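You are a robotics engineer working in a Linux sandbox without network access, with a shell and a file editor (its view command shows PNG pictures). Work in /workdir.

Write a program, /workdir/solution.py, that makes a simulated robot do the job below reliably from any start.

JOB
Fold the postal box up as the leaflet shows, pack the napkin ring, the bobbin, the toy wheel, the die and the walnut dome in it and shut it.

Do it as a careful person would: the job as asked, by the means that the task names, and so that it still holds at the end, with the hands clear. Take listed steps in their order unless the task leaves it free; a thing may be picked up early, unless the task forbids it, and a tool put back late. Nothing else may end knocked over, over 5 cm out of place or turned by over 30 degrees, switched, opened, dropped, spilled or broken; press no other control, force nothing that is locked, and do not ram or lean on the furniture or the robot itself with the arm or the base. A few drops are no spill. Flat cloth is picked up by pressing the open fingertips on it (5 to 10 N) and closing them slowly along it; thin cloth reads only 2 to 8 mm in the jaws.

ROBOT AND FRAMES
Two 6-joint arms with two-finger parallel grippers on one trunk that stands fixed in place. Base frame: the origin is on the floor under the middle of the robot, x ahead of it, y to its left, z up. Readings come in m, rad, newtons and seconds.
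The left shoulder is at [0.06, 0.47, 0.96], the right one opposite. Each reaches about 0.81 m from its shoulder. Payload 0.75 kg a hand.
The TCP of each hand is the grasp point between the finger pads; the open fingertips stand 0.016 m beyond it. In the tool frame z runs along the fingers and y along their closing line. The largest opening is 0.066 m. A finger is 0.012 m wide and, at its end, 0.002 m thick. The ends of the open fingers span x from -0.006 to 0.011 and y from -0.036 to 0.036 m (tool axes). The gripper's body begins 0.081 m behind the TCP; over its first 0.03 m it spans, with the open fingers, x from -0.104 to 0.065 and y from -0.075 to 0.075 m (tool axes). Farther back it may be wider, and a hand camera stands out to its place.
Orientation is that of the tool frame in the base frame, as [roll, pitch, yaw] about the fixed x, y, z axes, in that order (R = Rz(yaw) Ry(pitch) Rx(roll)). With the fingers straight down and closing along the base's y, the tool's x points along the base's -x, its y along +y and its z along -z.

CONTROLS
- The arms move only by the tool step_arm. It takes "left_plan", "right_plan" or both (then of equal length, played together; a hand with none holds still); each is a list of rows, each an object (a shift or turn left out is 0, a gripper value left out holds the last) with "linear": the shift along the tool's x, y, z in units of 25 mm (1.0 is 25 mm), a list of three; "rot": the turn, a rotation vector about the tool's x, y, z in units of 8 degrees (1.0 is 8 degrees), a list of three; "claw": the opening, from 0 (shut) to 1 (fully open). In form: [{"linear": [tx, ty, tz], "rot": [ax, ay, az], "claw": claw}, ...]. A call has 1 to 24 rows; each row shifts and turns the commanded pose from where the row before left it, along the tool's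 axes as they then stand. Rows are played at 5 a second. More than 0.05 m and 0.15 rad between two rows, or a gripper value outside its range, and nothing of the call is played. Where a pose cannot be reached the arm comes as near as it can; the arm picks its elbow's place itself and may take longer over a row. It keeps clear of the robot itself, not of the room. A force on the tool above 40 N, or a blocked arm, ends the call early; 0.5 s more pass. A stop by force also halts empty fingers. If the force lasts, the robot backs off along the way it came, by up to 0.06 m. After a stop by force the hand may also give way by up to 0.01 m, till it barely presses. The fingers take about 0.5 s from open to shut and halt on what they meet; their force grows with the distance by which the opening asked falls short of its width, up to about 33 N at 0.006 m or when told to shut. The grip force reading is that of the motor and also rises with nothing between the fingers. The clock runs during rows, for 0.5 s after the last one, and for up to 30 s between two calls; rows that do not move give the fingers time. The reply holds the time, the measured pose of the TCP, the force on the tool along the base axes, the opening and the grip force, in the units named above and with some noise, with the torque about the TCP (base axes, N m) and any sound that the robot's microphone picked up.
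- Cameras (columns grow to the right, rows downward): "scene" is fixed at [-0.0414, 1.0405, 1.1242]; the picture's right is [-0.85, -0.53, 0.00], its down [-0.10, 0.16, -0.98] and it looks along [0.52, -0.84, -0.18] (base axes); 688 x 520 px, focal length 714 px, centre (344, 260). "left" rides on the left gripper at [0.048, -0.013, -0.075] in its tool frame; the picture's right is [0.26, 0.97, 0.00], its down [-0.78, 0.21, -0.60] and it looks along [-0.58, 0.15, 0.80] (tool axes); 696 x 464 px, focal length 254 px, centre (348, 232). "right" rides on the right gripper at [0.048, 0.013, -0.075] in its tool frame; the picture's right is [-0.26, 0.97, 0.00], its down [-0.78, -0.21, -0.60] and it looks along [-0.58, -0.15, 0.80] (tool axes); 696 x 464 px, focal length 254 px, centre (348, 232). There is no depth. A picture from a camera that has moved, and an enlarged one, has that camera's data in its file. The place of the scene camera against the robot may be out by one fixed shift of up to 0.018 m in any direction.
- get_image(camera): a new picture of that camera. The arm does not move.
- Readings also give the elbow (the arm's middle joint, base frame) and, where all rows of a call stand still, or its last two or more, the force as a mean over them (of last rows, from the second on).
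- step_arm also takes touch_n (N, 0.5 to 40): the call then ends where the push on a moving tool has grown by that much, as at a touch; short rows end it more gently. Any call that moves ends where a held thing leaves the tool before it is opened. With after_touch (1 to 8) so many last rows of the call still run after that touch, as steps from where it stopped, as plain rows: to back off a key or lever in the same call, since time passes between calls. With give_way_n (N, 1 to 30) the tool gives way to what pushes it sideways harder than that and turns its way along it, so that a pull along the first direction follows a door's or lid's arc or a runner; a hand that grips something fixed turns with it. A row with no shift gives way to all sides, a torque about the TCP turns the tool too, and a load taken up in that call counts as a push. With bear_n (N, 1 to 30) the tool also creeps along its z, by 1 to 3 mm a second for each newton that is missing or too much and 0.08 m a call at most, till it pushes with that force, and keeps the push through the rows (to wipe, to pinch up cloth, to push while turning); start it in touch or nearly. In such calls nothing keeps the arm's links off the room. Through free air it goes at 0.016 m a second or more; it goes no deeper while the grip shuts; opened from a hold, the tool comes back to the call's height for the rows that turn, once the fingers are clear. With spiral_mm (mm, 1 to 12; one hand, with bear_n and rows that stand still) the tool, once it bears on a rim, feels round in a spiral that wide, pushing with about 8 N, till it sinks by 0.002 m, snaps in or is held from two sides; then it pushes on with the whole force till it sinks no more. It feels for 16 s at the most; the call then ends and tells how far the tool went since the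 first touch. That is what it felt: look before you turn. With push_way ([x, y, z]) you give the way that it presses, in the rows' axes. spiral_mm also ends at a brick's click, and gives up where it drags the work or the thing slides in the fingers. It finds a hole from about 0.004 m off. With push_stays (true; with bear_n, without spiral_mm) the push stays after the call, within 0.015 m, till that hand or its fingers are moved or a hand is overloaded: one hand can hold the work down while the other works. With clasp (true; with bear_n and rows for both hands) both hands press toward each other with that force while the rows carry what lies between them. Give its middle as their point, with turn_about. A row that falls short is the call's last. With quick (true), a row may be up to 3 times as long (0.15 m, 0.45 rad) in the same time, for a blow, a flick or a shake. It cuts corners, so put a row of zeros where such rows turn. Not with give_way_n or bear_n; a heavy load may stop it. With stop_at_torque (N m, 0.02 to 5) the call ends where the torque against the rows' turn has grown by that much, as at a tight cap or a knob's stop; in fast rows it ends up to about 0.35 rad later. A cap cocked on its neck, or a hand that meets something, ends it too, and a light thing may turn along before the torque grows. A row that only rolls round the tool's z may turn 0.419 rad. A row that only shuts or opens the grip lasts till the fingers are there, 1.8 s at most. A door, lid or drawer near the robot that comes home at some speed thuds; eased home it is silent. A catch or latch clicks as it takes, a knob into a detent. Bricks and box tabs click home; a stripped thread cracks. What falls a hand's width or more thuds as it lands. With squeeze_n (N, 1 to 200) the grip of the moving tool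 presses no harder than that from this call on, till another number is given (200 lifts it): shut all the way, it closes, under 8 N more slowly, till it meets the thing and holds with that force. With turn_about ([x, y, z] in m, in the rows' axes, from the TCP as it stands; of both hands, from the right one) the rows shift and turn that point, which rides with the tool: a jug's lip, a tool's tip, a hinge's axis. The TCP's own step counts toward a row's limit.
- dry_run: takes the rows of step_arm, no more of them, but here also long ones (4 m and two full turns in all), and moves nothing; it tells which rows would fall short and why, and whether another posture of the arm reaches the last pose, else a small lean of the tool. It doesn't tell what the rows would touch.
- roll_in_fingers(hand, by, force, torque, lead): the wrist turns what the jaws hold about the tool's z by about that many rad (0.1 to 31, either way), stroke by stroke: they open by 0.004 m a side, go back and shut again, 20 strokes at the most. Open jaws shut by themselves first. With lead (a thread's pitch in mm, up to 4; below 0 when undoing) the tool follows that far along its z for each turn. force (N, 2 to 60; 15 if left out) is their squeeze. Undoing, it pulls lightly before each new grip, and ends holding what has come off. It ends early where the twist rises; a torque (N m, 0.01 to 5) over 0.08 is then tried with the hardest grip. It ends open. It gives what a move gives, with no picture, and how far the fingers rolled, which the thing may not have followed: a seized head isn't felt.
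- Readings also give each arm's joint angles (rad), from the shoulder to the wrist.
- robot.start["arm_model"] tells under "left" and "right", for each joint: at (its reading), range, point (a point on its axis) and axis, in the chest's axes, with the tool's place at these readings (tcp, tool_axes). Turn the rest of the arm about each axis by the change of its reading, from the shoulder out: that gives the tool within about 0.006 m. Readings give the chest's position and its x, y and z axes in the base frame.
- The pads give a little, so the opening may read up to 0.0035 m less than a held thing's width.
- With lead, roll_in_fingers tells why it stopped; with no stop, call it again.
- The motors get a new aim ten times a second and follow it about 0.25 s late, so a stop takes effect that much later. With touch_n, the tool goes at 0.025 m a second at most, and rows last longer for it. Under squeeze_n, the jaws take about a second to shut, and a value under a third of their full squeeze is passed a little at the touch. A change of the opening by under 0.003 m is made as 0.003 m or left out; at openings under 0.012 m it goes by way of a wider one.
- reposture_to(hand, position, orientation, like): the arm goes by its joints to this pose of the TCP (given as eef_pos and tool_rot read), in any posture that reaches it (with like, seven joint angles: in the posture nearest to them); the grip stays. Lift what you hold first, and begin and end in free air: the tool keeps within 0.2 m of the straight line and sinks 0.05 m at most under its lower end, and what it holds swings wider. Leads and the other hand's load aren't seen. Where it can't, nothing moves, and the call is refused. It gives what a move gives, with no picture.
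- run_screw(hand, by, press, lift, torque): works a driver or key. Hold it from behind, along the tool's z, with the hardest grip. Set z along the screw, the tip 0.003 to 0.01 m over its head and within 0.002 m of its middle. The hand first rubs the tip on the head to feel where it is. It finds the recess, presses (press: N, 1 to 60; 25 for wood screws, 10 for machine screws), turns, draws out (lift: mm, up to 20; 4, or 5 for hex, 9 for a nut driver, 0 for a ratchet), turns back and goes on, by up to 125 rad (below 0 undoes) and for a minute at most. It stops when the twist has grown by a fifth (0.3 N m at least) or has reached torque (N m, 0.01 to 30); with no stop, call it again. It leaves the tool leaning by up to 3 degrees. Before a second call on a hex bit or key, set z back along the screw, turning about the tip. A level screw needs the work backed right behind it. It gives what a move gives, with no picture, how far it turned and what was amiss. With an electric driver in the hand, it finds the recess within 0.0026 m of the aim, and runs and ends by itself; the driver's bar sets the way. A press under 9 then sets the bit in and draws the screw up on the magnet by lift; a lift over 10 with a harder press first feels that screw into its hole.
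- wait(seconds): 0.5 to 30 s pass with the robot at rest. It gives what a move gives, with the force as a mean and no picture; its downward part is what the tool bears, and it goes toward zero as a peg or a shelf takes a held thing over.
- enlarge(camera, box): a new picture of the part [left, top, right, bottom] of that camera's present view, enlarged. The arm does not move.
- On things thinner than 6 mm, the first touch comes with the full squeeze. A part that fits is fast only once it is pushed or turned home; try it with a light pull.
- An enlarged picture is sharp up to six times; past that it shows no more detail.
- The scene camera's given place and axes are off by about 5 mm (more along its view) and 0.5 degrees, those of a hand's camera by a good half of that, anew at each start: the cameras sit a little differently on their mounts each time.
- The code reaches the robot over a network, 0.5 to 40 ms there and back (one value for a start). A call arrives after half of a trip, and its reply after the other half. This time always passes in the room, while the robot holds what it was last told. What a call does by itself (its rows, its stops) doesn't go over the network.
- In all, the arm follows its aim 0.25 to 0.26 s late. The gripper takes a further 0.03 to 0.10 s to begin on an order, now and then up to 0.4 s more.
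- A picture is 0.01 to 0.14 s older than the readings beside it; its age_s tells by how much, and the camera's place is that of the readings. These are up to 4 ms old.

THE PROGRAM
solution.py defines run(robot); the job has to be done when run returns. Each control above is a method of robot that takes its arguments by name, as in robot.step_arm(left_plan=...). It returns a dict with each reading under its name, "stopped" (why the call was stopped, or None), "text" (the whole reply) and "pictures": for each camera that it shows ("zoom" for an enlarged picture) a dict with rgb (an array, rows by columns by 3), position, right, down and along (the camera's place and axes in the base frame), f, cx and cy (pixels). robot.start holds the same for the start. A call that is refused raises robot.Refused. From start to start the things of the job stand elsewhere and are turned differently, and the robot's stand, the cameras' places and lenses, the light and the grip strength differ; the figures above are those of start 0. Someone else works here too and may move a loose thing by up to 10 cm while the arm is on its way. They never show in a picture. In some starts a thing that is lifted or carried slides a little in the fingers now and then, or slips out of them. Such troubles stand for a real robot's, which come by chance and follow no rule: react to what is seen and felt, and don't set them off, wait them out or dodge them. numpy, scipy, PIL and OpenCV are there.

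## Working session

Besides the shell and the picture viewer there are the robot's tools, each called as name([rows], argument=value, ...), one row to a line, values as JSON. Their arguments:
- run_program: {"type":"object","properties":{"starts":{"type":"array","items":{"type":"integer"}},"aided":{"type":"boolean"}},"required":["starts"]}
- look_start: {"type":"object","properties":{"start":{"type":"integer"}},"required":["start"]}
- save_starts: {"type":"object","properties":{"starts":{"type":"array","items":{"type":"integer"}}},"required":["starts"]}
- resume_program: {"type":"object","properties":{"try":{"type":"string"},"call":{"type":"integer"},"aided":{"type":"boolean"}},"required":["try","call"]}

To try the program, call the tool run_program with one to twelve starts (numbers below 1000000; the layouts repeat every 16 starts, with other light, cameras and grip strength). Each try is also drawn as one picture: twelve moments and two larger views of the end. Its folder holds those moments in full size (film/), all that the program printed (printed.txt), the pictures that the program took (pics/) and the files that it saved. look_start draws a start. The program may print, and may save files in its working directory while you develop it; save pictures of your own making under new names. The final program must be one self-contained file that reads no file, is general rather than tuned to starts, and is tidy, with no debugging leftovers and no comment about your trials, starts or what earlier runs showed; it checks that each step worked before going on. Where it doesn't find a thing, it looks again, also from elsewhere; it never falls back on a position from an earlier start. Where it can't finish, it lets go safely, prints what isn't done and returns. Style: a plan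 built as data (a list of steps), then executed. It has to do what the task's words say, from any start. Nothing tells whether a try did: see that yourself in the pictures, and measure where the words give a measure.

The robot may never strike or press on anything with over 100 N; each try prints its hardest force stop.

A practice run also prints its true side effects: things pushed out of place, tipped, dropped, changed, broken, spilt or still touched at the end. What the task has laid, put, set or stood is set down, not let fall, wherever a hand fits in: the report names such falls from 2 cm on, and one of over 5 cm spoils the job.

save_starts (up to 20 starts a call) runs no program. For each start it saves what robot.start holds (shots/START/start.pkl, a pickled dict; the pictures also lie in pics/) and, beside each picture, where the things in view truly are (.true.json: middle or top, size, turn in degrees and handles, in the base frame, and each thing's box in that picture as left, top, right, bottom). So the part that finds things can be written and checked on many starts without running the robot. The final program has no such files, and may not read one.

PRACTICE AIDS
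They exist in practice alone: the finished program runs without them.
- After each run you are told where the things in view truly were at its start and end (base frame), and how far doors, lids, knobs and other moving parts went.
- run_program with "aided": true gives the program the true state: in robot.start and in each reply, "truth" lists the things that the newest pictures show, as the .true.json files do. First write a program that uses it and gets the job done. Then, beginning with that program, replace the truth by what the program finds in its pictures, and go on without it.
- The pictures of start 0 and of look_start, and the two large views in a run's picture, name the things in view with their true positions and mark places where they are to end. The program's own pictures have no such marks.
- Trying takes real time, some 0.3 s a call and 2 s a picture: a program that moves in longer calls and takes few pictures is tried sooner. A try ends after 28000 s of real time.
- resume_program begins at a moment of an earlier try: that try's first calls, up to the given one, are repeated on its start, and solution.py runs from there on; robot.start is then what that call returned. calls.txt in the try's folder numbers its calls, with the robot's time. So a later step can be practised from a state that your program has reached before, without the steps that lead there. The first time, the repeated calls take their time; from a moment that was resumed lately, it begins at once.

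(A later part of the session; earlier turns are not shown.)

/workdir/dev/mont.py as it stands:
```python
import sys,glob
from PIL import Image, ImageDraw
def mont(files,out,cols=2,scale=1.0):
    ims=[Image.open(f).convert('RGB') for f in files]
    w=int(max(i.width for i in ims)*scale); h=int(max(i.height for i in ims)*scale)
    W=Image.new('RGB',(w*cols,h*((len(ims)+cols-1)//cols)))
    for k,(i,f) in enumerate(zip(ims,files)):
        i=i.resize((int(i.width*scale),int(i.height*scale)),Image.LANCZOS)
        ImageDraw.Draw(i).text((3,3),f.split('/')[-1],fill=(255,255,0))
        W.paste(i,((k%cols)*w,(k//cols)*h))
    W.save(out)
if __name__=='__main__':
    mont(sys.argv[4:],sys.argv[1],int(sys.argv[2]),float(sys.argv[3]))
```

```bash
cd /workdir; R=$(ls -d runs/* | tail -1); cat $R/out.txt; python3 dev/mont.py pics/a.png 4 0.6 $R/v*_s.png
```

```text
left mount [ 45.8 -13.8 -76.3] 0.9791666666666666
right mount [ 51.9  12.2 -77.7] 1.0
 tip [-49.9  -2.3 162.9] err [-0.  -2.2  2.9] [-0.3 -0.5 -0.1] F [-2.6  7.4 -0.9] T [-0.11 -0.04 -0.03] w 66.0 []
  look 1 275 0.99 dx [ 1.7  1.2 -2.6] [-1.5 -0.2  1.5] box [ 0.5328 -0.1966] -174.9 {}
    TRUE {} [([0.531, -0.196, 0.741], -175.0, 0)]
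 tip [-118.4   32.4  119.4] err [ 1.5  2.4 -0.7] [ 0.2 -0.4  0. ] F [ 0.6 -5.4 -0.9] T [0.1  0.01 0.08] w 66.0 []
  look 2 245 1.0 dx [-0.1  1.8  0.7] [-0.3  0.1 -0.1] box [ 0.5332 -0.1964] -174.4 {}
    TRUE {} [([0.531, -0.196, 0.741], -175.0, 0)]
 tip [-199.5   31.3   98.1] err [ 0.5  1.2 -1.9] [ 0.3 -0.2  0. ] F [ 0.7 -1.4  1.8] T [ 0.13 -0.02  0.02] w 66.0 []
  look 3 143 1.0 dx [ 0.2 -0.5  0.5] [-0.1 -0.   0. ] box [ 0.5333 -0.1964] -174.6 {}
    TRUE {} [([0.531, -0.196, 0.741], -175.0, 0)]
 tip [-199.8   49.    80. ] err [ 0.2 -0.9  0. ] [-0.3  0.1 -0.2] F [-0.2  6.6 -0.1] T [-0.11  0.   -0.02] w 66.0 []
  look 4 89 1.0 dx [0.  0.2 0.6] [0.1 0.  0. ] box [ 0.5332 -0.1964] -174.6 {}
    TRUE {} [([0.531, -0.196, 0.741], -175.0, 0)]
[ 0.12  0.05  0.13 -0.24 -1.69 -1.76] [ 0.3 -0.   0.1 -1.6  0.3  0.6 -0.1 -0.   0.4]
above tip [-225.1   85.1    8.3] err [-0.1  2.  -2. ] [0.4 0.1 0.2] F [0.6 1.3 1.7] T [ 0.1  -0.01 -0.06] w 66.0 []
  look 5 68 0.99 dx [-0.1 -0.4  0.1] [-0.  0. -0.] box [ 0.5333 -0.1964] -174.7 {}
    TRUE {} [([0.531, -0.196, 0.741], -175.0, 0)]
near tip [-225.4   81.3    2.2] err [-0.4 -1.6  0.9] [-0.4 -0.1 -0.1] F [0.1 1.2 1. ] T [0.11 0.04 0.05] w 66.0 []
press tip [-225.6   82.5    0.3] err [-0.7 -0.3  0.5] [-0.2 -0.1 -0.1] F [1.  2.2 6.1] T [ 0.13 -0.   -0.01] w 66.0 []
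press tip [-225.6   82.7    0.3] err [-0.6 -0.2  0.5] [-0.2 -0.1 -0.1] F [1.5 1.3 9.6] T [ 0.21 -0.01 -0.06] w 65.8 []
    TRUE {} [([0.531, -0.196, 0.741], -175.0, 0)]
pinch 63 -3 tip [-225.6   80.9   -0.1] err [-0.6  0.1  0.1] [ 0.4  0.  -0.1] F [-0.3  9.5 11.9] T [-0.1   0.03 -0.01] w 62.8 []
    TRUE {} [([0.532, -0.195, 0.741], -175.0, 0)]
pinch 60 -2 tip [-225.6   79.9    0. ] err [-0.7 -1.7 -0.4] [ 0.1 -0.  -0.1] F [0.6 6.5 7.9] T [-0.27 -0.03  0.  ] w 59.6 []
    TRUE {} [([0.532, -0.196, 0.742], -175.0, 0)]
pinch 57 2 tip [-225.5   79.5    2. ] err [-0.5 -2.9 -0.5] [-0.4 -0.  -0.1] F [0.5 5.1 5. ] T [-0.23  0.01  0.04] w 56.6 []
    TRUE {'right lid wing': 1} [([0.532, -0.195, 0.742], -175.0, 0)]
pinch 54 8 tip [-225.9   78.9    4.7] err [-0.9 -4.1 -0.6] [-0.7  0.   0. ] F [0.2 4.  4.7] T [-0.22 -0.02  0.05] w 53.6 []
    TRUE {'right lid wing': 1} [([0.532, -0.196, 0.742], -175.0, 0)]
pinch 51 15 tip [-226.1   77.6    7.8] err [-1.1 -5.5 -0.3] [-0.9  0.1 -0.1] F [0.4 3.4 5.7] T [-0.26 -0.05  0.06] w 50.4 []
    TRUE {'right lid wing': 1} [([0.532, -0.196, 0.742], -175.0, 0)]
pinch 48 22 tip [-226.1   76.3   10. ] err [-1.  -6.8 -0.3] [-1.7  0.3 -0.1] F [0.5 3.4 7.4] T [-0.25 -0.03  0.  ] w 47.1 []
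    TRUE {'right lid wing': 1} [([0.532, -0.196, 0.742], -175.0, 0)]
pinch 45 30 tip [-226.5   74.5   12.2] err [-1.4 -8.1 -0.3] [-1.9  0.4 -0.1] F [0.9 2.3 8.8] T [-0.31 -0.13 -0.06] w 43.7 []
    TRUE {'right lid wing': 1} [([0.531, -0.196, 0.742], -175.0, 0)]
pinch 42 38 tip [-226.4   72.7   14.6] err [-1.2 -9.3  0.6] [-2.4  0.6 -0.1] F [-0.   3.  10.7] T [-0.31 -0.1  -0.05] w 43.2 []
    TRUE {'right lid wing': 1} [([0.531, -0.196, 0.742], -175.0, 0)]
    TRUE {'right lid wing': 1} [([0.535, -0.196, 0.742], -175.0, 0)]
    TRUE {'right lid wing': 1} [([0.535, -0.196, 0.742], -175.0, 0)]
```

View /workdir/pics/a.png

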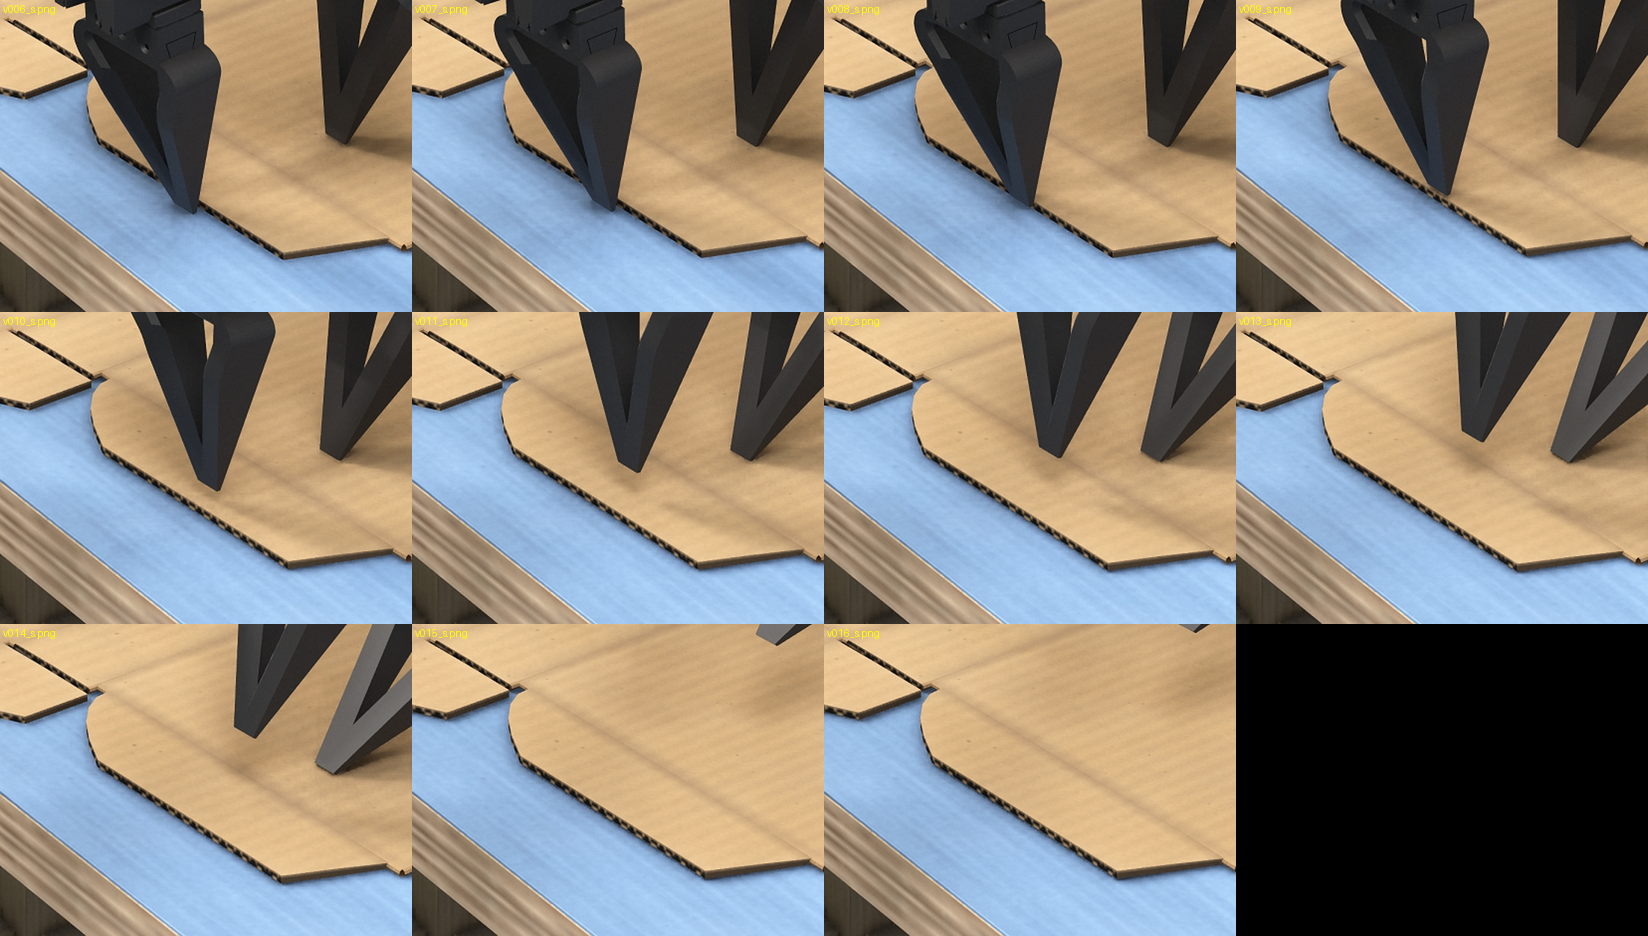

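```bash
cd /workdir; ls; ls src dev runs; wc -l src/*.py dev/*.py; cat src/a_math.py src/b_card.py
```

```text
dev
pics
runs
shots
solution.py
src
start0
summ.py
dev:
__pycache__
base.py
cal1.pkl
cal1.py
cal2.py
cal3.py
card.py
env1.py
exp.py
fing1.py
geo1.py
geo2.py
geo3.py
mont.py
mount.py
true_poses.npy

runs:
002_start13
003_start14
004_start14
005_start14
006_start0
006_start14
007_start14
008_start14

src:
a_math.py
b_card.py
c_vision.py
d_arm.py
   61 src/a_math.py
   94 src/b_card.py
  164 src/c_vision.py
  158 src/d_arm.py
   73 dev/base.py
   17 dev/cal1.py
   34 dev/cal2.py
   21 dev/cal3.py
  141 dev/card.py
   29 dev/env1.py
   61 dev/exp.py
   54 dev/fing1.py
   44 dev/geo1.py
   13 dev/geo2.py
   23 dev/geo3.py
   13 dev/mont.py
   15 dev/mount.py
 1015 total
import cv2
import numpy as np
from scipy.optimize import least_squares
from scipy.spatial.transform import Rotation

MM = 1e-3
DEG = np.pi / 180
X_, Y_, UP = np.eye(3)
TABLE = 0.74                    # height of the table top
HALF = 1.5 * MM                 # half the thickness of the card


class Failed(Exception):
    """A step could not be carried out."""


def cross(a, b):
    return np.array([a[1] * b[2] - a[2] * b[1], a[2] * b[0] - a[0] * b[2], a[0] * b[1] - a[1] * b[0]])


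def skew(v):
    return np.array([[0, -v[2], v[1]], [v[2], 0, -v[0]], [-v[1], v[0], 0]])


def turn(v):
    """Rotation matrix of a rotation vector."""
    angle = np.sqrt(v[0] ** 2 + v[1] ** 2 + v[2] ** 2)
    if angle < 1e-12:
        return np.eye(3)
    k = skew(np.asarray(v) / angle)
    return np.eye(3) + np.sin(angle) * k + (1 - np.cos(angle)) * k @ k


def turn_of(R):
    """Rotation vector of a rotation matrix."""
    return Rotation.from_matrix(R).as_rotvec()


def unit(v):
    v = np.asarray(v, float)
    return v / np.linalg.norm(v)


def wrap(a):
    return (a + np.pi) % (2 * np.pi) - np.pi


def axes(z, y):
    """Tool orientation with the fingers along z, closing as nearly along y as can be."""
    z = unit(z)
    y = unit(y - z * (y @ z))
    return np.column_stack([cross(y, z), y, z])


def inside(poly, pts):
    """Which of the 2D points lie in the polygon."""
    a, b = poly[None], np.roll(poly, -1, 0)[None]
    x, y = pts[:, 0, None], pts[:, 1, None]
    dy = b[..., 1] - a[..., 1]
    at = a[..., 0] + (y - a[..., 1]) * (b[..., 0] - a[..., 0]) / np.where(dy == 0, 1, dy)
    return (((a[..., 1] > y) != (b[..., 1] > y)) & (x < at)).sum(1) % 2 == 1


# ---------------------------------------------------------------- the blank
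# Box frame: origin in the middle of the base, x towards the front wall, y towards the right side.

def make_panels():
    panels = {}

    def add(name, parent, hinge, out, outline, creases):
        out = np.array([*out, 0.0])
        panels[name] = dict(parent=parent, at=np.array([*hinge, 0]) * MM, out=out, axis=cross(out, UP),
                            poly=np.array(outline, float) * MM, creases=creases)

    def both(half):
        return half + [(u, -v) for u, v in half[::-1]]

    def one(half, s):
        return [(u, s * v) for u, v in half]

    add("base", None, (0, 0), (1, 0), both([(86.7, 81.5), (-86.6, 81.5)]), {0, 1, 2, 3})
    for s, side in ((1, "right"), (-1, "left")):
        add(f"{side} side", "base", (0, s * 81.5), (0, s),
            one([(83, 81.5), (83, 124.5), (-83, 124.5), (-83, 81.5)], s), {0, 2, 3})
        add(f"{side} front ear", f"{side} side", (83.2, s * 103.5), (1, 0),
            one([(83, 84.7), (138.4, 84.7), (138.4, 112.1), (118, 122.4), (83, 122.4)], s), {4})
        add(f"{side} back ear", f"{side} side", (-83.2, s * 103.5), (-1, 0),
            one([(-83, 84.7), (-132.3, 84.7), (-132.3, 112.4), (-112.7, 122.5), (-83, 122.5)], s), {4})
    add("front wall", "base", (86.7, 0), (1, 0), both([(86.7, 81.5), (92, 82.7), (129.5, 82.7)]), {2, 5})
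    add("wall top", "front wall", (129.5, 0), (1, 0), both([(129.5, 78.8), (136.5, 78.7)]), {1, 3})
    add("inner wall", "wall top", (136.5, 0), (1, 0),
        both([(136.5, 78.6), (176.4, 75.8), (176.4, 62), (179.4, 60), (179.4, 29), (176.4, 27)]), {11})
    add("back wall", "base", (-86.6, 0), (-1, 0), both([(-86.6, 81.6), (-129.7, 81.6)]), {1, 3})
    add("lid", "back wall", (-129.7, 0), (-1, 0), both([(-129.7, 77.5), (-292.4, 77.5)]), {0, 1, 2, 3})
    for s, side in ((1, "right"), (-1, "left")):
        add(f"{side} lid wing", "lid", (-211, s * 77), (0, s),
            one([(-134.6, 77.5), (-136.1, 84.2), (-140.7, 91.2), (-148, 97.6), (-158.1, 104.6), (-173, 112),
                 (-270.9, 112), (-285.1, 77.5)], s), {7})
    add("lid flap", "lid", (-292.4, 0), (-1, 0), both([(-292.4, 72.7), (-326.4, 59.9)]), {3})
    return panels


PANELS = make_panels()
NAMES = list(PANELS)
SLOTS = [np.array([(77.6, s * 26.4), (81.8, s * 26.4), (81.8, s * 63), (77.6, s * 63)]) * MM for s in (1, -1)]


def carried_by(name):
    """Indices of the panels that move when this one turns."""
    out = [NAMES.index(name)]
    for other, panel in PANELS.items():
        if panel["parent"] == name:
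            out += carried_by(other)
    return out


def make_edge_points(step=3.5 * MM):
    """Points on the cut edges of the flat blank, with their outward normals and panel indices."""
    rows = []
    for k, panel in enumerate(PANELS.values()):
        loops = [(panel["poly"], panel["creases"], 1)] + [(slot, (), -1) for slot in SLOTS if k == 0]
        for poly, creases, sense in loops:
            ahead = np.roll(poly, -1, 0)
            sense *= np.sign((poly[:, 0] * ahead[:, 1] - poly[:, 1] * ahead[:, 0]).sum())
            for i, (a, b) in enumerate(zip(poly, ahead)):
                length = np.linalg.norm(b - a)
                if i in creases or length < 4 * MM:
                    continue
                t, n = (b - a) / length, max(1, round((length - 2 * MM) / step))
                for j in range(n):
                    u, v = a + t * (MM + (length - 2 * MM) * (j + 0.5) / n)
                    rows.append((u, v, 0, t[1] * sense, -t[0] * sense, 0, k))
    rows = np.array(rows)
    return rows[:, :3], rows[:, 3:6], rows[:, 6].astype(int)


CARRIED = {name: carried_by(name) for name in NAMES}
EDGE_AT, EDGE_OUT, EDGE_PANEL = make_edge_points()


def panel_frames(angles):
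    """For each panel, the (R, t) that takes a point of the flat blank to the box frame."""
    frames = {"base": (np.eye(3), np.zeros(3))}
    for name, panel in list(PANELS.items())[1:]:
        R0, t0 = frames[panel["parent"]]
        R = turn(panel["axis"] * angles.get(name, 0.0))
        frames[name] = (R0 @ R, t0 + R0 @ (panel["at"] - R @ panel["at"]))
    return frames


def crease(name, angles):
    """A panel's crease in the box frame: middle, direction of the unfolded panel, its inner normal, axis."""
    panel = PANELS[name]
    R, t = panel_frames(angles)[panel["parent"]]
    return R @ panel["at"] + t, R @ panel["out"], R[:, 2], R @ panel["axis"]
```

```bash
cd /workdir; cat src/c_vision.py src/d_arm.py
```

```text
# ---------------------------------------------------------------- pictures

def nominal_mount(hand):
    """Place and axes (right, down, along) of a hand camera in its tool frame."""
    s = 1 if hand == "right" else -1
    along = unit([-0.5772, -0.1528 * s, 0.8022])
    right = unit([-0.256 * s, 0.9667, 0])
    right = unit(right - along * (right @ along))
    return np.array([48.2, 12.7 * s, -75.0]) * MM, np.column_stack([right, cross(along, right), along])


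def stated_camera(pic):
    U, _, V = np.linalg.svd(np.column_stack([pic["right"], pic["down"], pic["along"]]))
    return np.array(pic["position"], float), U @ V


def project(pic, c, R, pts):
    """Pixels and depths of points seen from a camera at c with axes R."""
    Y = (pts - c) @ R
    centre = np.array([pic["cx"], pic["cy"]]) - 0.5
    return centre + pic["f"] * Y[..., :2] / np.maximum(Y[..., 2:], 1e-4), Y[..., 2]


def profiles(image, px, normals, offsets):
    """Image values along short lines across an edge."""
    total = 0
    for side in (-1, 0, 1):
        start = px + side * normals[:, ::-1] * [1, -1]
        mx, my = [(start[:, j, None] + normals[:, j, None] * offsets).astype("f4") for j in (0, 1)]
        total = total + cv2.remap(image, mx, my, cv2.INTER_CUBIC, borderMode=cv2.BORDER_REPLICATE)
    return total / 3


def image_normals(px, ahead, outside):
    t = ahead - px
    n = (t / np.linalg.norm(t, axis=1)[:, None])[:, ::-1] * [1, -1]
    return n * np.sign(((outside - px) * n).sum(1))[:, None]


def finger_outline(opening):
    """Points on the fingers' silhouette (tool frame), points just ahead of them, and points inside."""
    rows = []
    for s in (1, -1):
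        a, a2, b, b2, c = (np.array([x, s * (opening / MM / 2 + y), z]) * MM for x, y, z in (
            (7.6, 2.77, 16), (15.13, 18.76, -21.1), (-2.08, 0.2, 16), (-20.83, 5.36, -36.1), (7.6, 0.2, 16)))
        for p, q, ts in ((a, a2, np.linspace(0.1, 1, 10)), (b, b2, np.linspace(0.1, 1, 10)),
                         (c, b, np.linspace(0.3, 0.7, 4))):
            rows += [(p + (q - p) * t, p + (q - p) * (t + 0.01), (a2 + b2 + b + c) / 4) for t in ts]
    return np.array(rows).transpose(1, 0, 2)


def fit_mount(pic, hand, opening):
    """Where the hand camera really sits, from the fingers in its picture; with the share that fitted."""
    c0, R0 = nominal_mount(hand)
    pts, ahead, within = finger_outline(opening)
    grey = pic["rgb"].astype("f4").mean(2)

    def pixels(d, p):
        return project(pic, c0 + d[:3] * MM, R0 @ turn(d[3:] * 1e-3), p)[0]

    d = np.zeros(6)
    for reach in (18, 12, 6, 4, 3):
        px = pixels(d, pts)
        n = -image_normals(px, pixels(d, ahead), pixels(d, within))
        offsets = np.arange(-reach - 1, reach + 1.1, 0.25)
        values = profiles(grey, px, n, offsets)
        rise = (values[:, 8:] - values[:, :-8]) * (values[:, :-8] < 75)
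        found = rise.max(1) > 20
        edge = px + n * offsets[4:-4][rise.argmax(1)][:, None]
        fit = least_squares(lambda x: np.r_[((pixels(x, pts) - edge) * n).sum(1) * found, x * 0.1], d,
                            loss="soft_l1" if reach > 6 else "cauchy", f_scale=2 if reach > 6 else 0.5)
        d = fit.x
    return (c0 + d[:3] * MM, R0 @ turn(d[3:] * 1e-3)), np.mean(found & (np.abs(fit.fun[:-6]) < 0.5))


def place_edges(frames, eye, which=slice(None)):
    """Edge points on the faces turned to the eye, with outward and face normals, and how squarely they are seen."""
    k = EDGE_PANEL[which]
    Rs = np.array([frames[name][0] for name in NAMES])[k]
    pts = np.einsum("nij,nj->ni", Rs, EDGE_AT[which]) + np.array([frames[name][1] for name in NAMES])[k]
    sight = eye - pts
    facing = (sight * Rs[:, :, 2]).sum(1) / np.linalg.norm(sight, axis=1)
    pts += Rs[:, :, 2] * (np.sign(facing) * HALF)[:, None]
    return pts, np.einsum("nij,nj->ni", Rs, EDGE_OUT[which]), Rs[:, :, 2], np.abs(facing)


def unhidden(frames, eye, pts, own):
    """Which points no other panel hides from the eye."""
    free = np.ones(len(pts), bool)
    for k, name in enumerate(NAMES):
        R, t = frames[name]
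        a, b = (pts - t) @ R, (eye - t) @ R
        s = (np.sign(b[2]) * HALF * 0.9 - a[:, 2]) / (b[2] - a[:, 2] + 1e-12)
        i = np.flatnonzero((s > 0) & (s < 1) & (own != k) & free)
        if len(i):
            free[i[inside(PANELS[name]["poly"], (a[i] + s[i, None] * (b - a[i]))[:, :2])]] = False
    return free


class View:
    """A picture prepared for fitting the card's edges."""

    def __init__(self, pic):
        self.pic = pic
        rgb = pic["rgb"].astype("f4")
        self.card = cv2.GaussianBlur(rgb[..., 0] - 0.5 * rgb[..., 2], (0, 0), 0.6)
        black = (rgb.max(2) < 75) & (rgb[..., 0] - rgb[..., 2] < 8 + 0.2 * rgb[..., 0])
        black = cv2.morphologyEx(black.astype("u1"), cv2.MORPH_OPEN, np.ones((7, 7), "u1"))
        self.robot = cv2.dilate(black, np.ones((9, 9), "u1")).astype("f4")

    def edges(self, c, R, angles):
        """The edge points in sight: indices, pixels and outward normals in the picture."""
        frames = panel_frames(angles)
        pts, out, face, facing = place_edges(frames, c)
        px, depth = project(self.pic, c, R, pts)
        size = np.array(self.card.shape[::-1])
        i = np.flatnonzero((facing > 0.12) & (depth > 0.02) & (px > 4).all(1) & (px < size - 5).all(1))
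        i = i[self.robot[px[i, 1].astype(int), px[i, 0].astype(int)] == 0]
        i = i[unhidden(frames, c, pts[i], EDGE_PANEL[i])]
        ahead = project(self.pic, c, R, pts[i] + np.cross(face[i], out[i]) * MM)[0]
        return i, px[i], image_normals(px[i], ahead, project(self.pic, c, R, pts[i] + out[i] * MM)[0])

    def steps(self, px, n, reach):
        """How strongly the card ends at each offset across the given edge points."""
        offsets = np.arange(-reach - 1, reach + 1.1, 0.25)
        values = profiles(self.card, px, n, offsets)
        offsets = offsets[4:-4]
        return offsets, (values[:, :-8] - values[:, 8:]) * (profiles(self.robot, px, n, offsets) < 0.5)

    def fit(self, c, R, angles, free, prior, reaches):
        """Refine the camera's pose in the box frame and the free angles; prior is their covariance."""
        angles, x, info = dict(angles), np.zeros(len(prior)), np.linalg.inv(prior)
        for reach in reaches:
            i, px, n = self.edges(c, R, angles)
            if len(i) < 8:
                return None
            offsets, drop = self.steps(px, n, reach)
            j = (np.minimum(drop, 60) * np.exp(-0.72 * (offsets / reach) ** 2)).argmax(1)
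            row = np.arange(len(j))
            for _ in range(10):
                on = drop[row, np.minimum(j + 1, len(offsets) - 1)] > drop[row, j]
                j = j + on - (~on & (drop[row, np.maximum(j - 1, 0)] > drop[row, j]))
            edge, trust = px + n * offsets[j][:, None], np.clip((drop[row, j] - 6) / 15, 0, 1)
            for _ in range(4):
                pts = place_edges(panel_frames(angles), c, i)[0]
                px, depth = project(self.pic, c, R, pts)
                miss = ((edge - px) * n).sum(1)
                slope = np.c_[n, -(n * ((pts - c) @ R)[:, :2]).sum(1) / depth] * (self.pic["f"] / depth)[:, None] @ R.T
                columns = [-slope, -np.cross(pts - c, slope)]
                for name in free:
                    at, _, _, axis = crease(name, angles)
                    moved = np.isin(EDGE_PANEL[i], CARRIED[name])
                    columns.append(((np.cross(axis, pts - at) * slope).sum(1) * moved)[:, None])
                J = np.hstack(columns)
                weight = trust / (1 + (5 * miss / reach) ** 2) ** 2 / (1 + reach / 4) ** 2
                normal = J.T @ (J * weight[:, None]) + info
                d = np.linalg.solve(normal, J.T @ (weight * miss) - info @ x)
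                x, c, R = x + d, c + d[:3], turn(d[3:6]) @ R
                for name, change in zip(free, d[6:]):
                    angles[name] = angles.get(name, 0.0) + change
        good = (np.abs(miss) < 1.2) & (trust > 0.3)
        return dict(c=c, R=R, angles=angles, x=x, cov=np.linalg.inv(normal), good=good, panel=EDGE_PANEL[i])


# ---------------------------------------------------------------- the arms

JOINTS = [0, 1, 3, 4, 5, 6]     # the six real joints among the seven readings
STIFFNESS = np.array([43, 265, 227, 10.4, 37, 10.4])            # N m / rad
OPEN = 0.066                    # largest opening
TIP = np.array([2.75, 0, 16]) * MM                              # between the fingertips, tool frame


def shoulder(hand):
    return np.array([0.06, 0.47 if hand == "left" else -0.47, 0.96])


def forward(hand, q):
    """TCP, tool axes and Jacobian at these joint angles."""
    s = -1 if hand == "left" else 1
    p, R, points, spin = shoulder(hand), np.eye(3), [], []
    links = ((0, 0, 0), (0.06, 0, 0.3), (0, 0, 0.3), (0, 0, 0), (0, 0, 0), (0, 0, 0.2))
    for angle, axis, link in zip(q, (s * UP, Y_, Y_, s * UP, Y_, s * UP), links):
        points.append(p)
        spin.append(R @ axis)
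        R = R @ turn(axis * angle)
        p = p + R @ link
    return p, R, np.vstack([np.cross(spin, p - np.array(points)).T, np.array(spin).T])


def inverse(hand, p, R):
    """Joint angles (elbow up, wrist bent down) for tool poses; NaN where they are out of reach."""
    s = -1 if hand == "left" else 1
    w = p - 0.2 * R[..., 2] - shoulder(hand)
    r = np.hypot(w[..., 0], w[..., 1])
    far, upper, bend = np.hypot(r, w[..., 2]), np.hypot(0.06, 0.3), np.arctan2(0.06, 0.3)
    with np.errstate(invalid="ignore"):
        lift = np.arctan2(r, w[..., 2]) - np.arccos((upper ** 2 + far ** 2 - 0.09) / (2 * upper * far)) - bend
        elbow = np.pi - np.arccos((upper ** 2 + 0.09 - far ** 2) / (0.6 * upper)) + bend
    waist = np.arctan2(w[..., 1], w[..., 0])
    cw, sw, ce, se = np.cos(waist), np.sin(waist), np.cos(lift + elbow), np.sin(lift + elbow)
    forearm = np.stack([np.stack(row, -1) for row in (
        (cw * ce, sw * ce, -se), (-sw, cw, 0 * cw), (cw * se, sw * se, ce))], -2)
    M = forearm @ R
    return np.stack([s * waist, lift, elbow, s * np.arctan2(M[..., 1, 2], M[..., 0, 2]),
                     np.arccos(np.clip(M[..., 2, 2], -1, 1)), s * np.arctan2(M[..., 2, 1], -M[..., 2, 0])], -1)


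class Arm:
    """One arm: its readings, its calibration, and moves that allow for its joints' friction."""

    def __init__(self, robot, hand, errors):
        self.robot, self.hand = robot, hand
        self.errors = errors    # joint offsets, tool shift, base shift, and what is left over near here
        self.read(robot.start)
        self.command = forward(hand, self.q)[:2]
        self.goal = self.q.copy()
        self.opening = OPEN
        self.sense = np.zeros(6)
        self.drag = np.array([3.5, 20, 9, 4, 5, 4]) * 1e-3      # lag of a joint that moves on
        self.bias = np.array([0, -10, -2, 0, 0, 0]) * 1e-3
        self.load = np.zeros(6)                                 # command offset that makes a push
        self.travel = 0.0
        self.mount = nominal_mount(hand)

    def read(self, reply):
        h = self.hand
        R = Rotation.from_euler("xyz", reply[h + "_tool_rot"]).as_matrix()
        self.q = inverse(h, np.array(reply[h + "_eef_pos"]), R)
        joints = np.array(reply[h + "_joint angles"])[JOINTS]
        if not np.abs(self.q - joints).max() < 0.02:
            self.q = joints
        self.force = np.array(reply.get(h + "_mean force", reply[h + "_force"]))
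        self.torque = np.array(reply[h + "_wrist_torque"])
        self.width = reply[h + "_grip_width"]
        self.text = reply["text"]

    def pose(self, q=None):
        """Best estimate of the true TCP and tool axes."""
        e = self.errors
        p, R, _ = forward(self.hand, (self.q if q is None else q) + e[:6])
        return p + R @ e[6:9] + e[9:12] + e[12:15], turn(e[15:18]) @ R

    def joints_for(self, p, R):
        e = self.errors
        R = turn(-e[15:18]) @ R
        return inverse(self.hand, p - R @ e[6:9] - e[9:12] - e[12:15], R) - e[:6]

    def rows(self, path, pace=1.0):
        """Rows that lead through (joints, opening, push) points, each joint's friction added."""
        rows = []
        for q, opening, push in path:
            change = q - self.goal
            self.sense = np.clip(self.sense + change / 0.002, -1, 1)
            self.travel += np.abs(change).max()
            self.goal = q
            self.load = forward(self.hand, q)[2][:3].T @ push / STIFFNESS
            p, R, _ = forward(self.hand, q + self.bias + self.drag * self.sense + self.load)
            p0, R0 = self.command
            shift, spin = p - p0, turn_of(R0.T @ R)
            n = int(max(np.linalg.norm(shift) / 0.049, np.linalg.norm(spin) / 0.145) / pace) + 1
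            for k in range(n):
                row = {"linear": (R0.T @ shift / n / 0.025).tolist(), "rot": (spin / n / (8 * DEG)).tolist()}
                if opening != self.opening:
                    row["claw"] = float(np.clip((self.opening + (opening - self.opening) * (k + 1) / n) / OPEN, 0, 1))
                rows.append(row)
                R0 = R0 @ turn(spin / n)
            self.command, self.opening = (p, R), opening
        return rows

    def play(self, rows, **options):
        for k in range(0, len(rows), 24):
            reply = self.robot.step_arm(**{self.hand + "_plan": rows[k:k + 24]}, **options)
            self.read(reply)
            if reply["stopped"]:
                self.command, self.goal = forward(self.hand, self.q)[:2], self.q.copy()
                raise Failed(f"the {self.hand} arm was stopped: {reply['stopped']}")

    def learn(self, start, gain=0.8):
        """After a move in free air, take the lag that is left into the joints' bias."""
        moved = (np.abs(self.q - start) > 0.004) & (np.abs(self.sense) == 1)
        self.bias += np.where(moved, gain, 0.5) * np.clip(self.goal - self.q, -0.03, 0.03)

    def move(self, poses, opening=None, push=np.zeros(3), step=6 * MM, spin=3 * DEG, rest=1, free=False, **options):
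        """Straight lines through true tool poses, each (p, R) or (p, R, opening)."""
        (p0, R0), o0, path, start = self.pose(self.goal), self.opening, [], self.q
        for p, R, *rest_of in poses:
            o = rest_of[0] if rest_of else o0 if opening is None else opening
            w = turn_of(R0.T @ R)
            n = int(max(np.linalg.norm(p - p0) / step, np.linalg.norm(w) / spin)) + 1
            for t in np.arange(1, n + 1) / n:
                q = self.joints_for(p0 + (p - p0) * t, R0 @ turn(w * t))
                if np.isnan(q).any():
                    raise Failed(f"out of the {self.hand} arm's reach")
                path.append((q, o if t == 1 else o0 + (o - o0) * t, push))
            p0, R0, o0 = p, R, o
        self.play(self.rows(path) + [{"linear": [0, 0, 0]}] * rest, **options)
        if free:
            self.learn(start)

    def swing(self, q, opening=None):
        """A move by the joints, in free air."""
        start, q0 = self.q, self.goal
        reach = np.abs(q - q0) * [1, 1, 1, 0.6, 0.6, 0.6]
        n = int(reach.max() / 0.07) + 1
        opening = self.opening if opening is None else opening
        ts = (1 - np.cos(np.pi * np.arange(1, n + 2) / (n + 1))) / 2
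        self.play(self.rows([(q0 + (q - q0) * t, opening, np.zeros(3)) for t in ts]) + [{"linear": [0, 0, 0]}])
        self.learn(start)

    def settle(self, p, R, within=0.8 * MM, tries=3):
        """Come to rest at a pose in free air."""
        for _ in range(tries):
            self.move([(p, R)], free=True)
            now, axes_now = self.pose()
            if np.linalg.norm(now - p) < within and np.linalg.norm(turn_of(axes_now @ R.T)) < 0.7 * DEG:
                break

    def grip(self, opening, **options):
        self.play([{"linear": [0, 0, 0], "claw": opening / OPEN}, {"linear": [0, 0, 0]}], **options)
        self.opening = opening
```

```bash
cd /workdir; cat dev/exp.py solution.py dev/mont.py
```

```text
# development harness: tracking filter + logging
import sys,pickle,glob
for f in sorted(glob.glob('/workdir/src/[a-d]_*.py')): exec(compile(open(f).read(),f,'exec'))
np.set_printoptions(linewidth=200,suppress=True)
LOCAL=np.r_[[.7*MM]*3,[.2*DEG]*3]
class World:
    def __init__(s,robot):
        sys.stdout=open('out.txt','w',buffering=1)
        s.robot=robot; s.x=np.zeros(39); one=np.r_[np.array([.3,.6,.8,1,1.8,3.5])*DEG,[1*MM]*3,[2.5*MM]*3,LOCAL]
        s.P=np.diag(np.r_[one,one,.003,.003,.02]**2); s.arms={h:Arm(robot,h,s.x[18*k:18*k+18]) for k,h in enumerate(('left','right'))}
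        s.ang={}; s.n=0; s.truth={t['name']:t for t in robot.start.get('truth',[])}; s.log=[]
        for h,a in s.arms.items():
            if h in robot.start['pictures']:
                m,g=fit_mount(robot.start['pictures'][h],h,a.width); a.mount=m; print(h,'mount',(m[0]*1e3).round(1),g)
        if s.truth: s.cheat()
    def cheat(s):
        t=s.truth['postal box']; s.x[36:]=t['centre'][0],t['centre'][1],(t['yaw']-90)*DEG
        for n in NAMES[1:]:
            if 'postal box '+n in s.truth: s.ang[n]=s.truth['postal box '+n]['now']*DEG
    def box(s): return np.array([s.x[36],s.x[37],TABLE+HALF]),turn(UP*s.x[38])
    def W(s,p,R): t,B=s.box(); return t+B@p,B@R
    def B(s,p,R): t,B=s.box(); return B.T@(p-t),B.T@R
    def moved(s,d=.005,a=.03): s.P[36:,36:]+=np.diag([d,d,a])**2
    def shot(s,cam,box=None):
        r=s.robot.enlarge(camera=cam,box=box) if box else s.robot.get_image(camera=cam)
        s.now={t['name']:t for t in r.get('truth',[])}; s.truth.update(s.now)
        return r['pictures']['zoom' if box else cam]
    def tell(s):
        print('    TRUE',{k[11:]:round(t['now']) for k,t in s.now.items() if abs(t.get('now',0))>.6},[(t['centre'],t['yaw'],t['tilt']) for k,t in s.now.items() if k=='postal box'])
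    def scene(s,at,half=.13,tag='s'):
        sc=s.robot.start['pictures']['scene'] if 'scene' in s.robot.start['pictures'] else s.__dict__.setdefault('sc',None) or s.shot('scene'); s.sc=sc
        px,z=project(sc,*stated_camera(sc),s.W(np.array(at)*MM,np.eye(3))[0]); r=half*sc['f']/z
        x0=int(np.clip(px[0]-r,0,688-2*r)); y0=int(np.clip(px[1]-r*.76,0,520-1.52*r))
        p=s.shot('scene',[x0,y0,int(x0+2*r),int(y0+1.51*r)]); s.n+=1; cv2.imwrite(f'v{s.n:03d}_{tag}.png',p['rgb'][...,::-1]); s.tell()
    def look(s,h,free=(),reaches=(16,10,6,4,3),asd=.3,tag='h',update=True):
        a=s.arms[h]; k=18*(h=='right'); pic=s.shot(h); v=View(pic)
        keep=np.exp(-a.travel/.7); a.travel=0; i=slice(k+12,k+18); s.x[i]*=keep; s.P[i]*=keep; s.P[:,i]*=keep; s.P[i,i]+=np.diag(LOCAL**2)*(1-keep**2)
        p,R=a.pose(); c=p+R@a.mount[0]; t,B=s.box(); H=np.zeros((6,39)); L=np.eye(6); L[:3,3:]=-skew(c-p)
        H[:,k:k+6]=L@forward(h,a.q)[2]; H[:3,k+6:k+9]=R; H[:3,k+9:k+12]=np.eye(3); H[:,i]=L; H[0,36]=H[1,37]=H[5,38]=-1; H[:3,38]=-cross(UP,c-t)
        H=np.vstack([B.T@H[:3],B.T@H[3:]]); S=H@s.P@H.T+np.diag([.2*MM]*3+[.05*DEG]*3)**2
        prior=np.eye(6+len(free))*asd**2; prior[:6,:6]=S; c0,R0=s.B(c,R@a.mount[1])
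        f=v.fit(c0,R0,s.ang,free,prior,reaches); s.n+=1
        s.log.append(dict(pic=pic,c=c0,R=R0,ang=dict(s.ang),free=free,prior=prior,truth=s.now,n=s.n))
        im=pic['rgb'].copy()
        if f:
            if update:
                G=s.P@H.T@np.linalg.inv(S); s.x+=G@f['x'][:6]; s.P-=G@(S-f['cov'][:6,:6])@G.T; s.ang=f['angles']
            print(f'  look {s.n}',len(f['good']),f['good'].mean().round(2),'dx',(f['x'][:3]*1e3).round(1),(f['x'][3:6]/DEG).round(1),'box',s.x[36:38].round(4),round(s.x[38]/DEG+90,1),{n:round(f['angles'][n]/DEG) for n in free})
            for q,g in zip(v.edges(f['c'],f['R'],f['angles'])[1],range(9999)): cv2.circle(im,tuple(np.round(q).astype(int)),1,(255,0,0),-1)
        cv2.imwrite(f'v{s.n:03d}_{tag}.png',im[...,::-1]); s.tell(); return f
    def rep(s,h,tag=''):
        a=s.arms[h]; p,R=s.B(*a.pose()); g,Rg=s.B(*a.pose(a.goal)); t,B=s.box()
        print(tag,'tip',((p+R@TIP)*1e3).round(1),'err',((p-g)*1e3).round(1),(turn_of(R@Rg.T)/DEG).round(1),'F',(B.T@a.force).round(1),'T',(B.T@a.torque).round(2),'w',round(a.width*1e3,1),[l for l in a.text.split('\n') if 'sound' in l or 'hear' in l or 'click' in l])
    def done(s): pickle.dump(s.log,open('log.pkl','wb')); pickle.dump(s.state(),open('state.pkl','wb'))
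    def state(s): return dict(x=s.x.copy(),P=s.P.copy(),ang=dict(s.ang),arms={h:{k:v for k,v in a.__dict__.items() if k not in('robot','errors')} for h,a in s.arms.items()})
    def restore(s,path):
        d=pickle.load(open(path,'rb')); s.x[:]=d['x']; s.P=d['P']; s.ang=d['ang']
        for h,a in s.arms.items(): a.__dict__.update(d['arms'][h])
def tool(at,z,y,finger=0,opening=0.):
    """pose with a fingertip (finger=+-1 along y) or the middle between the tips at a point"""
    R=axes(np.array(z,float),np.array(y,float)); return np.array(at,float)-R@(TIP+Y_*finger*opening/2),R
import sys; sys.path.insert(0,'/workdir/dev')
from exp import *
def run(robot):
    w=World(robot); a=w.arms['right']; h='right'
    try:
        for at,z,y in (((-.05,0,.16),(0,0,-1),(1,0,0)),((-.12,.03,.12),(.3,-.3,-1),(1,-1,0)),((-.2,0.03,.1),(0,-.3,-1),(0,-1,0)),((-.2,0.05,.08),(0,.3,-1),(0,-1,0))):
            a.swing(a.joints_for(*w.W(*tool(at,z,y)))); w.rep(h); w.look(h,reaches=(32,32,24,16,10,6,4,3))
        print((w.x[18:24]/DEG).round(2),(w.x[24:33]*1e3).round(1))
        # pinch the right wing: tool y = -v, so finger +1 is the inner one
        def P(v,z,tilt,o): 
            T=turn(X_*tilt*DEG); return (*w.W(*tool((-.225,v*MM,z*MM),T@-UP,T@-Y_,1,o*MM)),o*MM)
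        a.move([P(50,15,-3,66)],free=True); a.settle(*P(50,12,-3,66)[:2]); w.rep(h,'above'); w.look(h)
        a.move([P(50,3,-3,66)],step=2*MM); w.rep(h,'near')
        for F in (4,8):
            a.move([P(50,1.5,-3,66)],push=-UP*F); w.rep(h,'press')
        w.scene((-225,90,10),.07)
        for o,t in ((63,-3),(60,-2),(57,2),(54,8),(51,15),(48,22),(45,30),(42,38)):
            a.move([P(50+(62-o)*.8,1.5,t,o)],push=-UP*8,rest=0); w.rep(h,f'pinch {o} {t}'); w.scene((-225,90,10),.07)
        a.grip(.066); p,R=a.pose(); a.move([(p+UP*.05,R)]); w.scene((-225,90,10),.07)
        robot.wait(seconds=10); w.scene((-225,90,10),.07)
    finally: w.done()
import sys,glob
from PIL import Image, ImageDraw
def mont(files,out,cols=2,scale=1.0):
    ims=[Image.open(f).convert('RGB') for f in files]
    w=int(max(i.width for i in ims)*scale); h=int(max(i.height for i in ims)*scale)
    W=Image.new('RGB',(w*cols,h*((len(ims)+cols-1)//cols)))
    for k,(i,f) in enumerate(zip(ims,files)):
        i=i.resize((int(i.width*scale),int(i.height*scale)),Image.LANCZOS)
        ImageDraw.Draw(i).text((3,3),f.split('/')[-1],fill=(255,255,0))
        W.paste(i,((k%cols)*w,(k//cols)*h))
    W.save(out)
if __name__=='__main__':
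    mont(sys.argv[4:],sys.argv[1],int(sys.argv[2]),float(sys.argv[3]))
```

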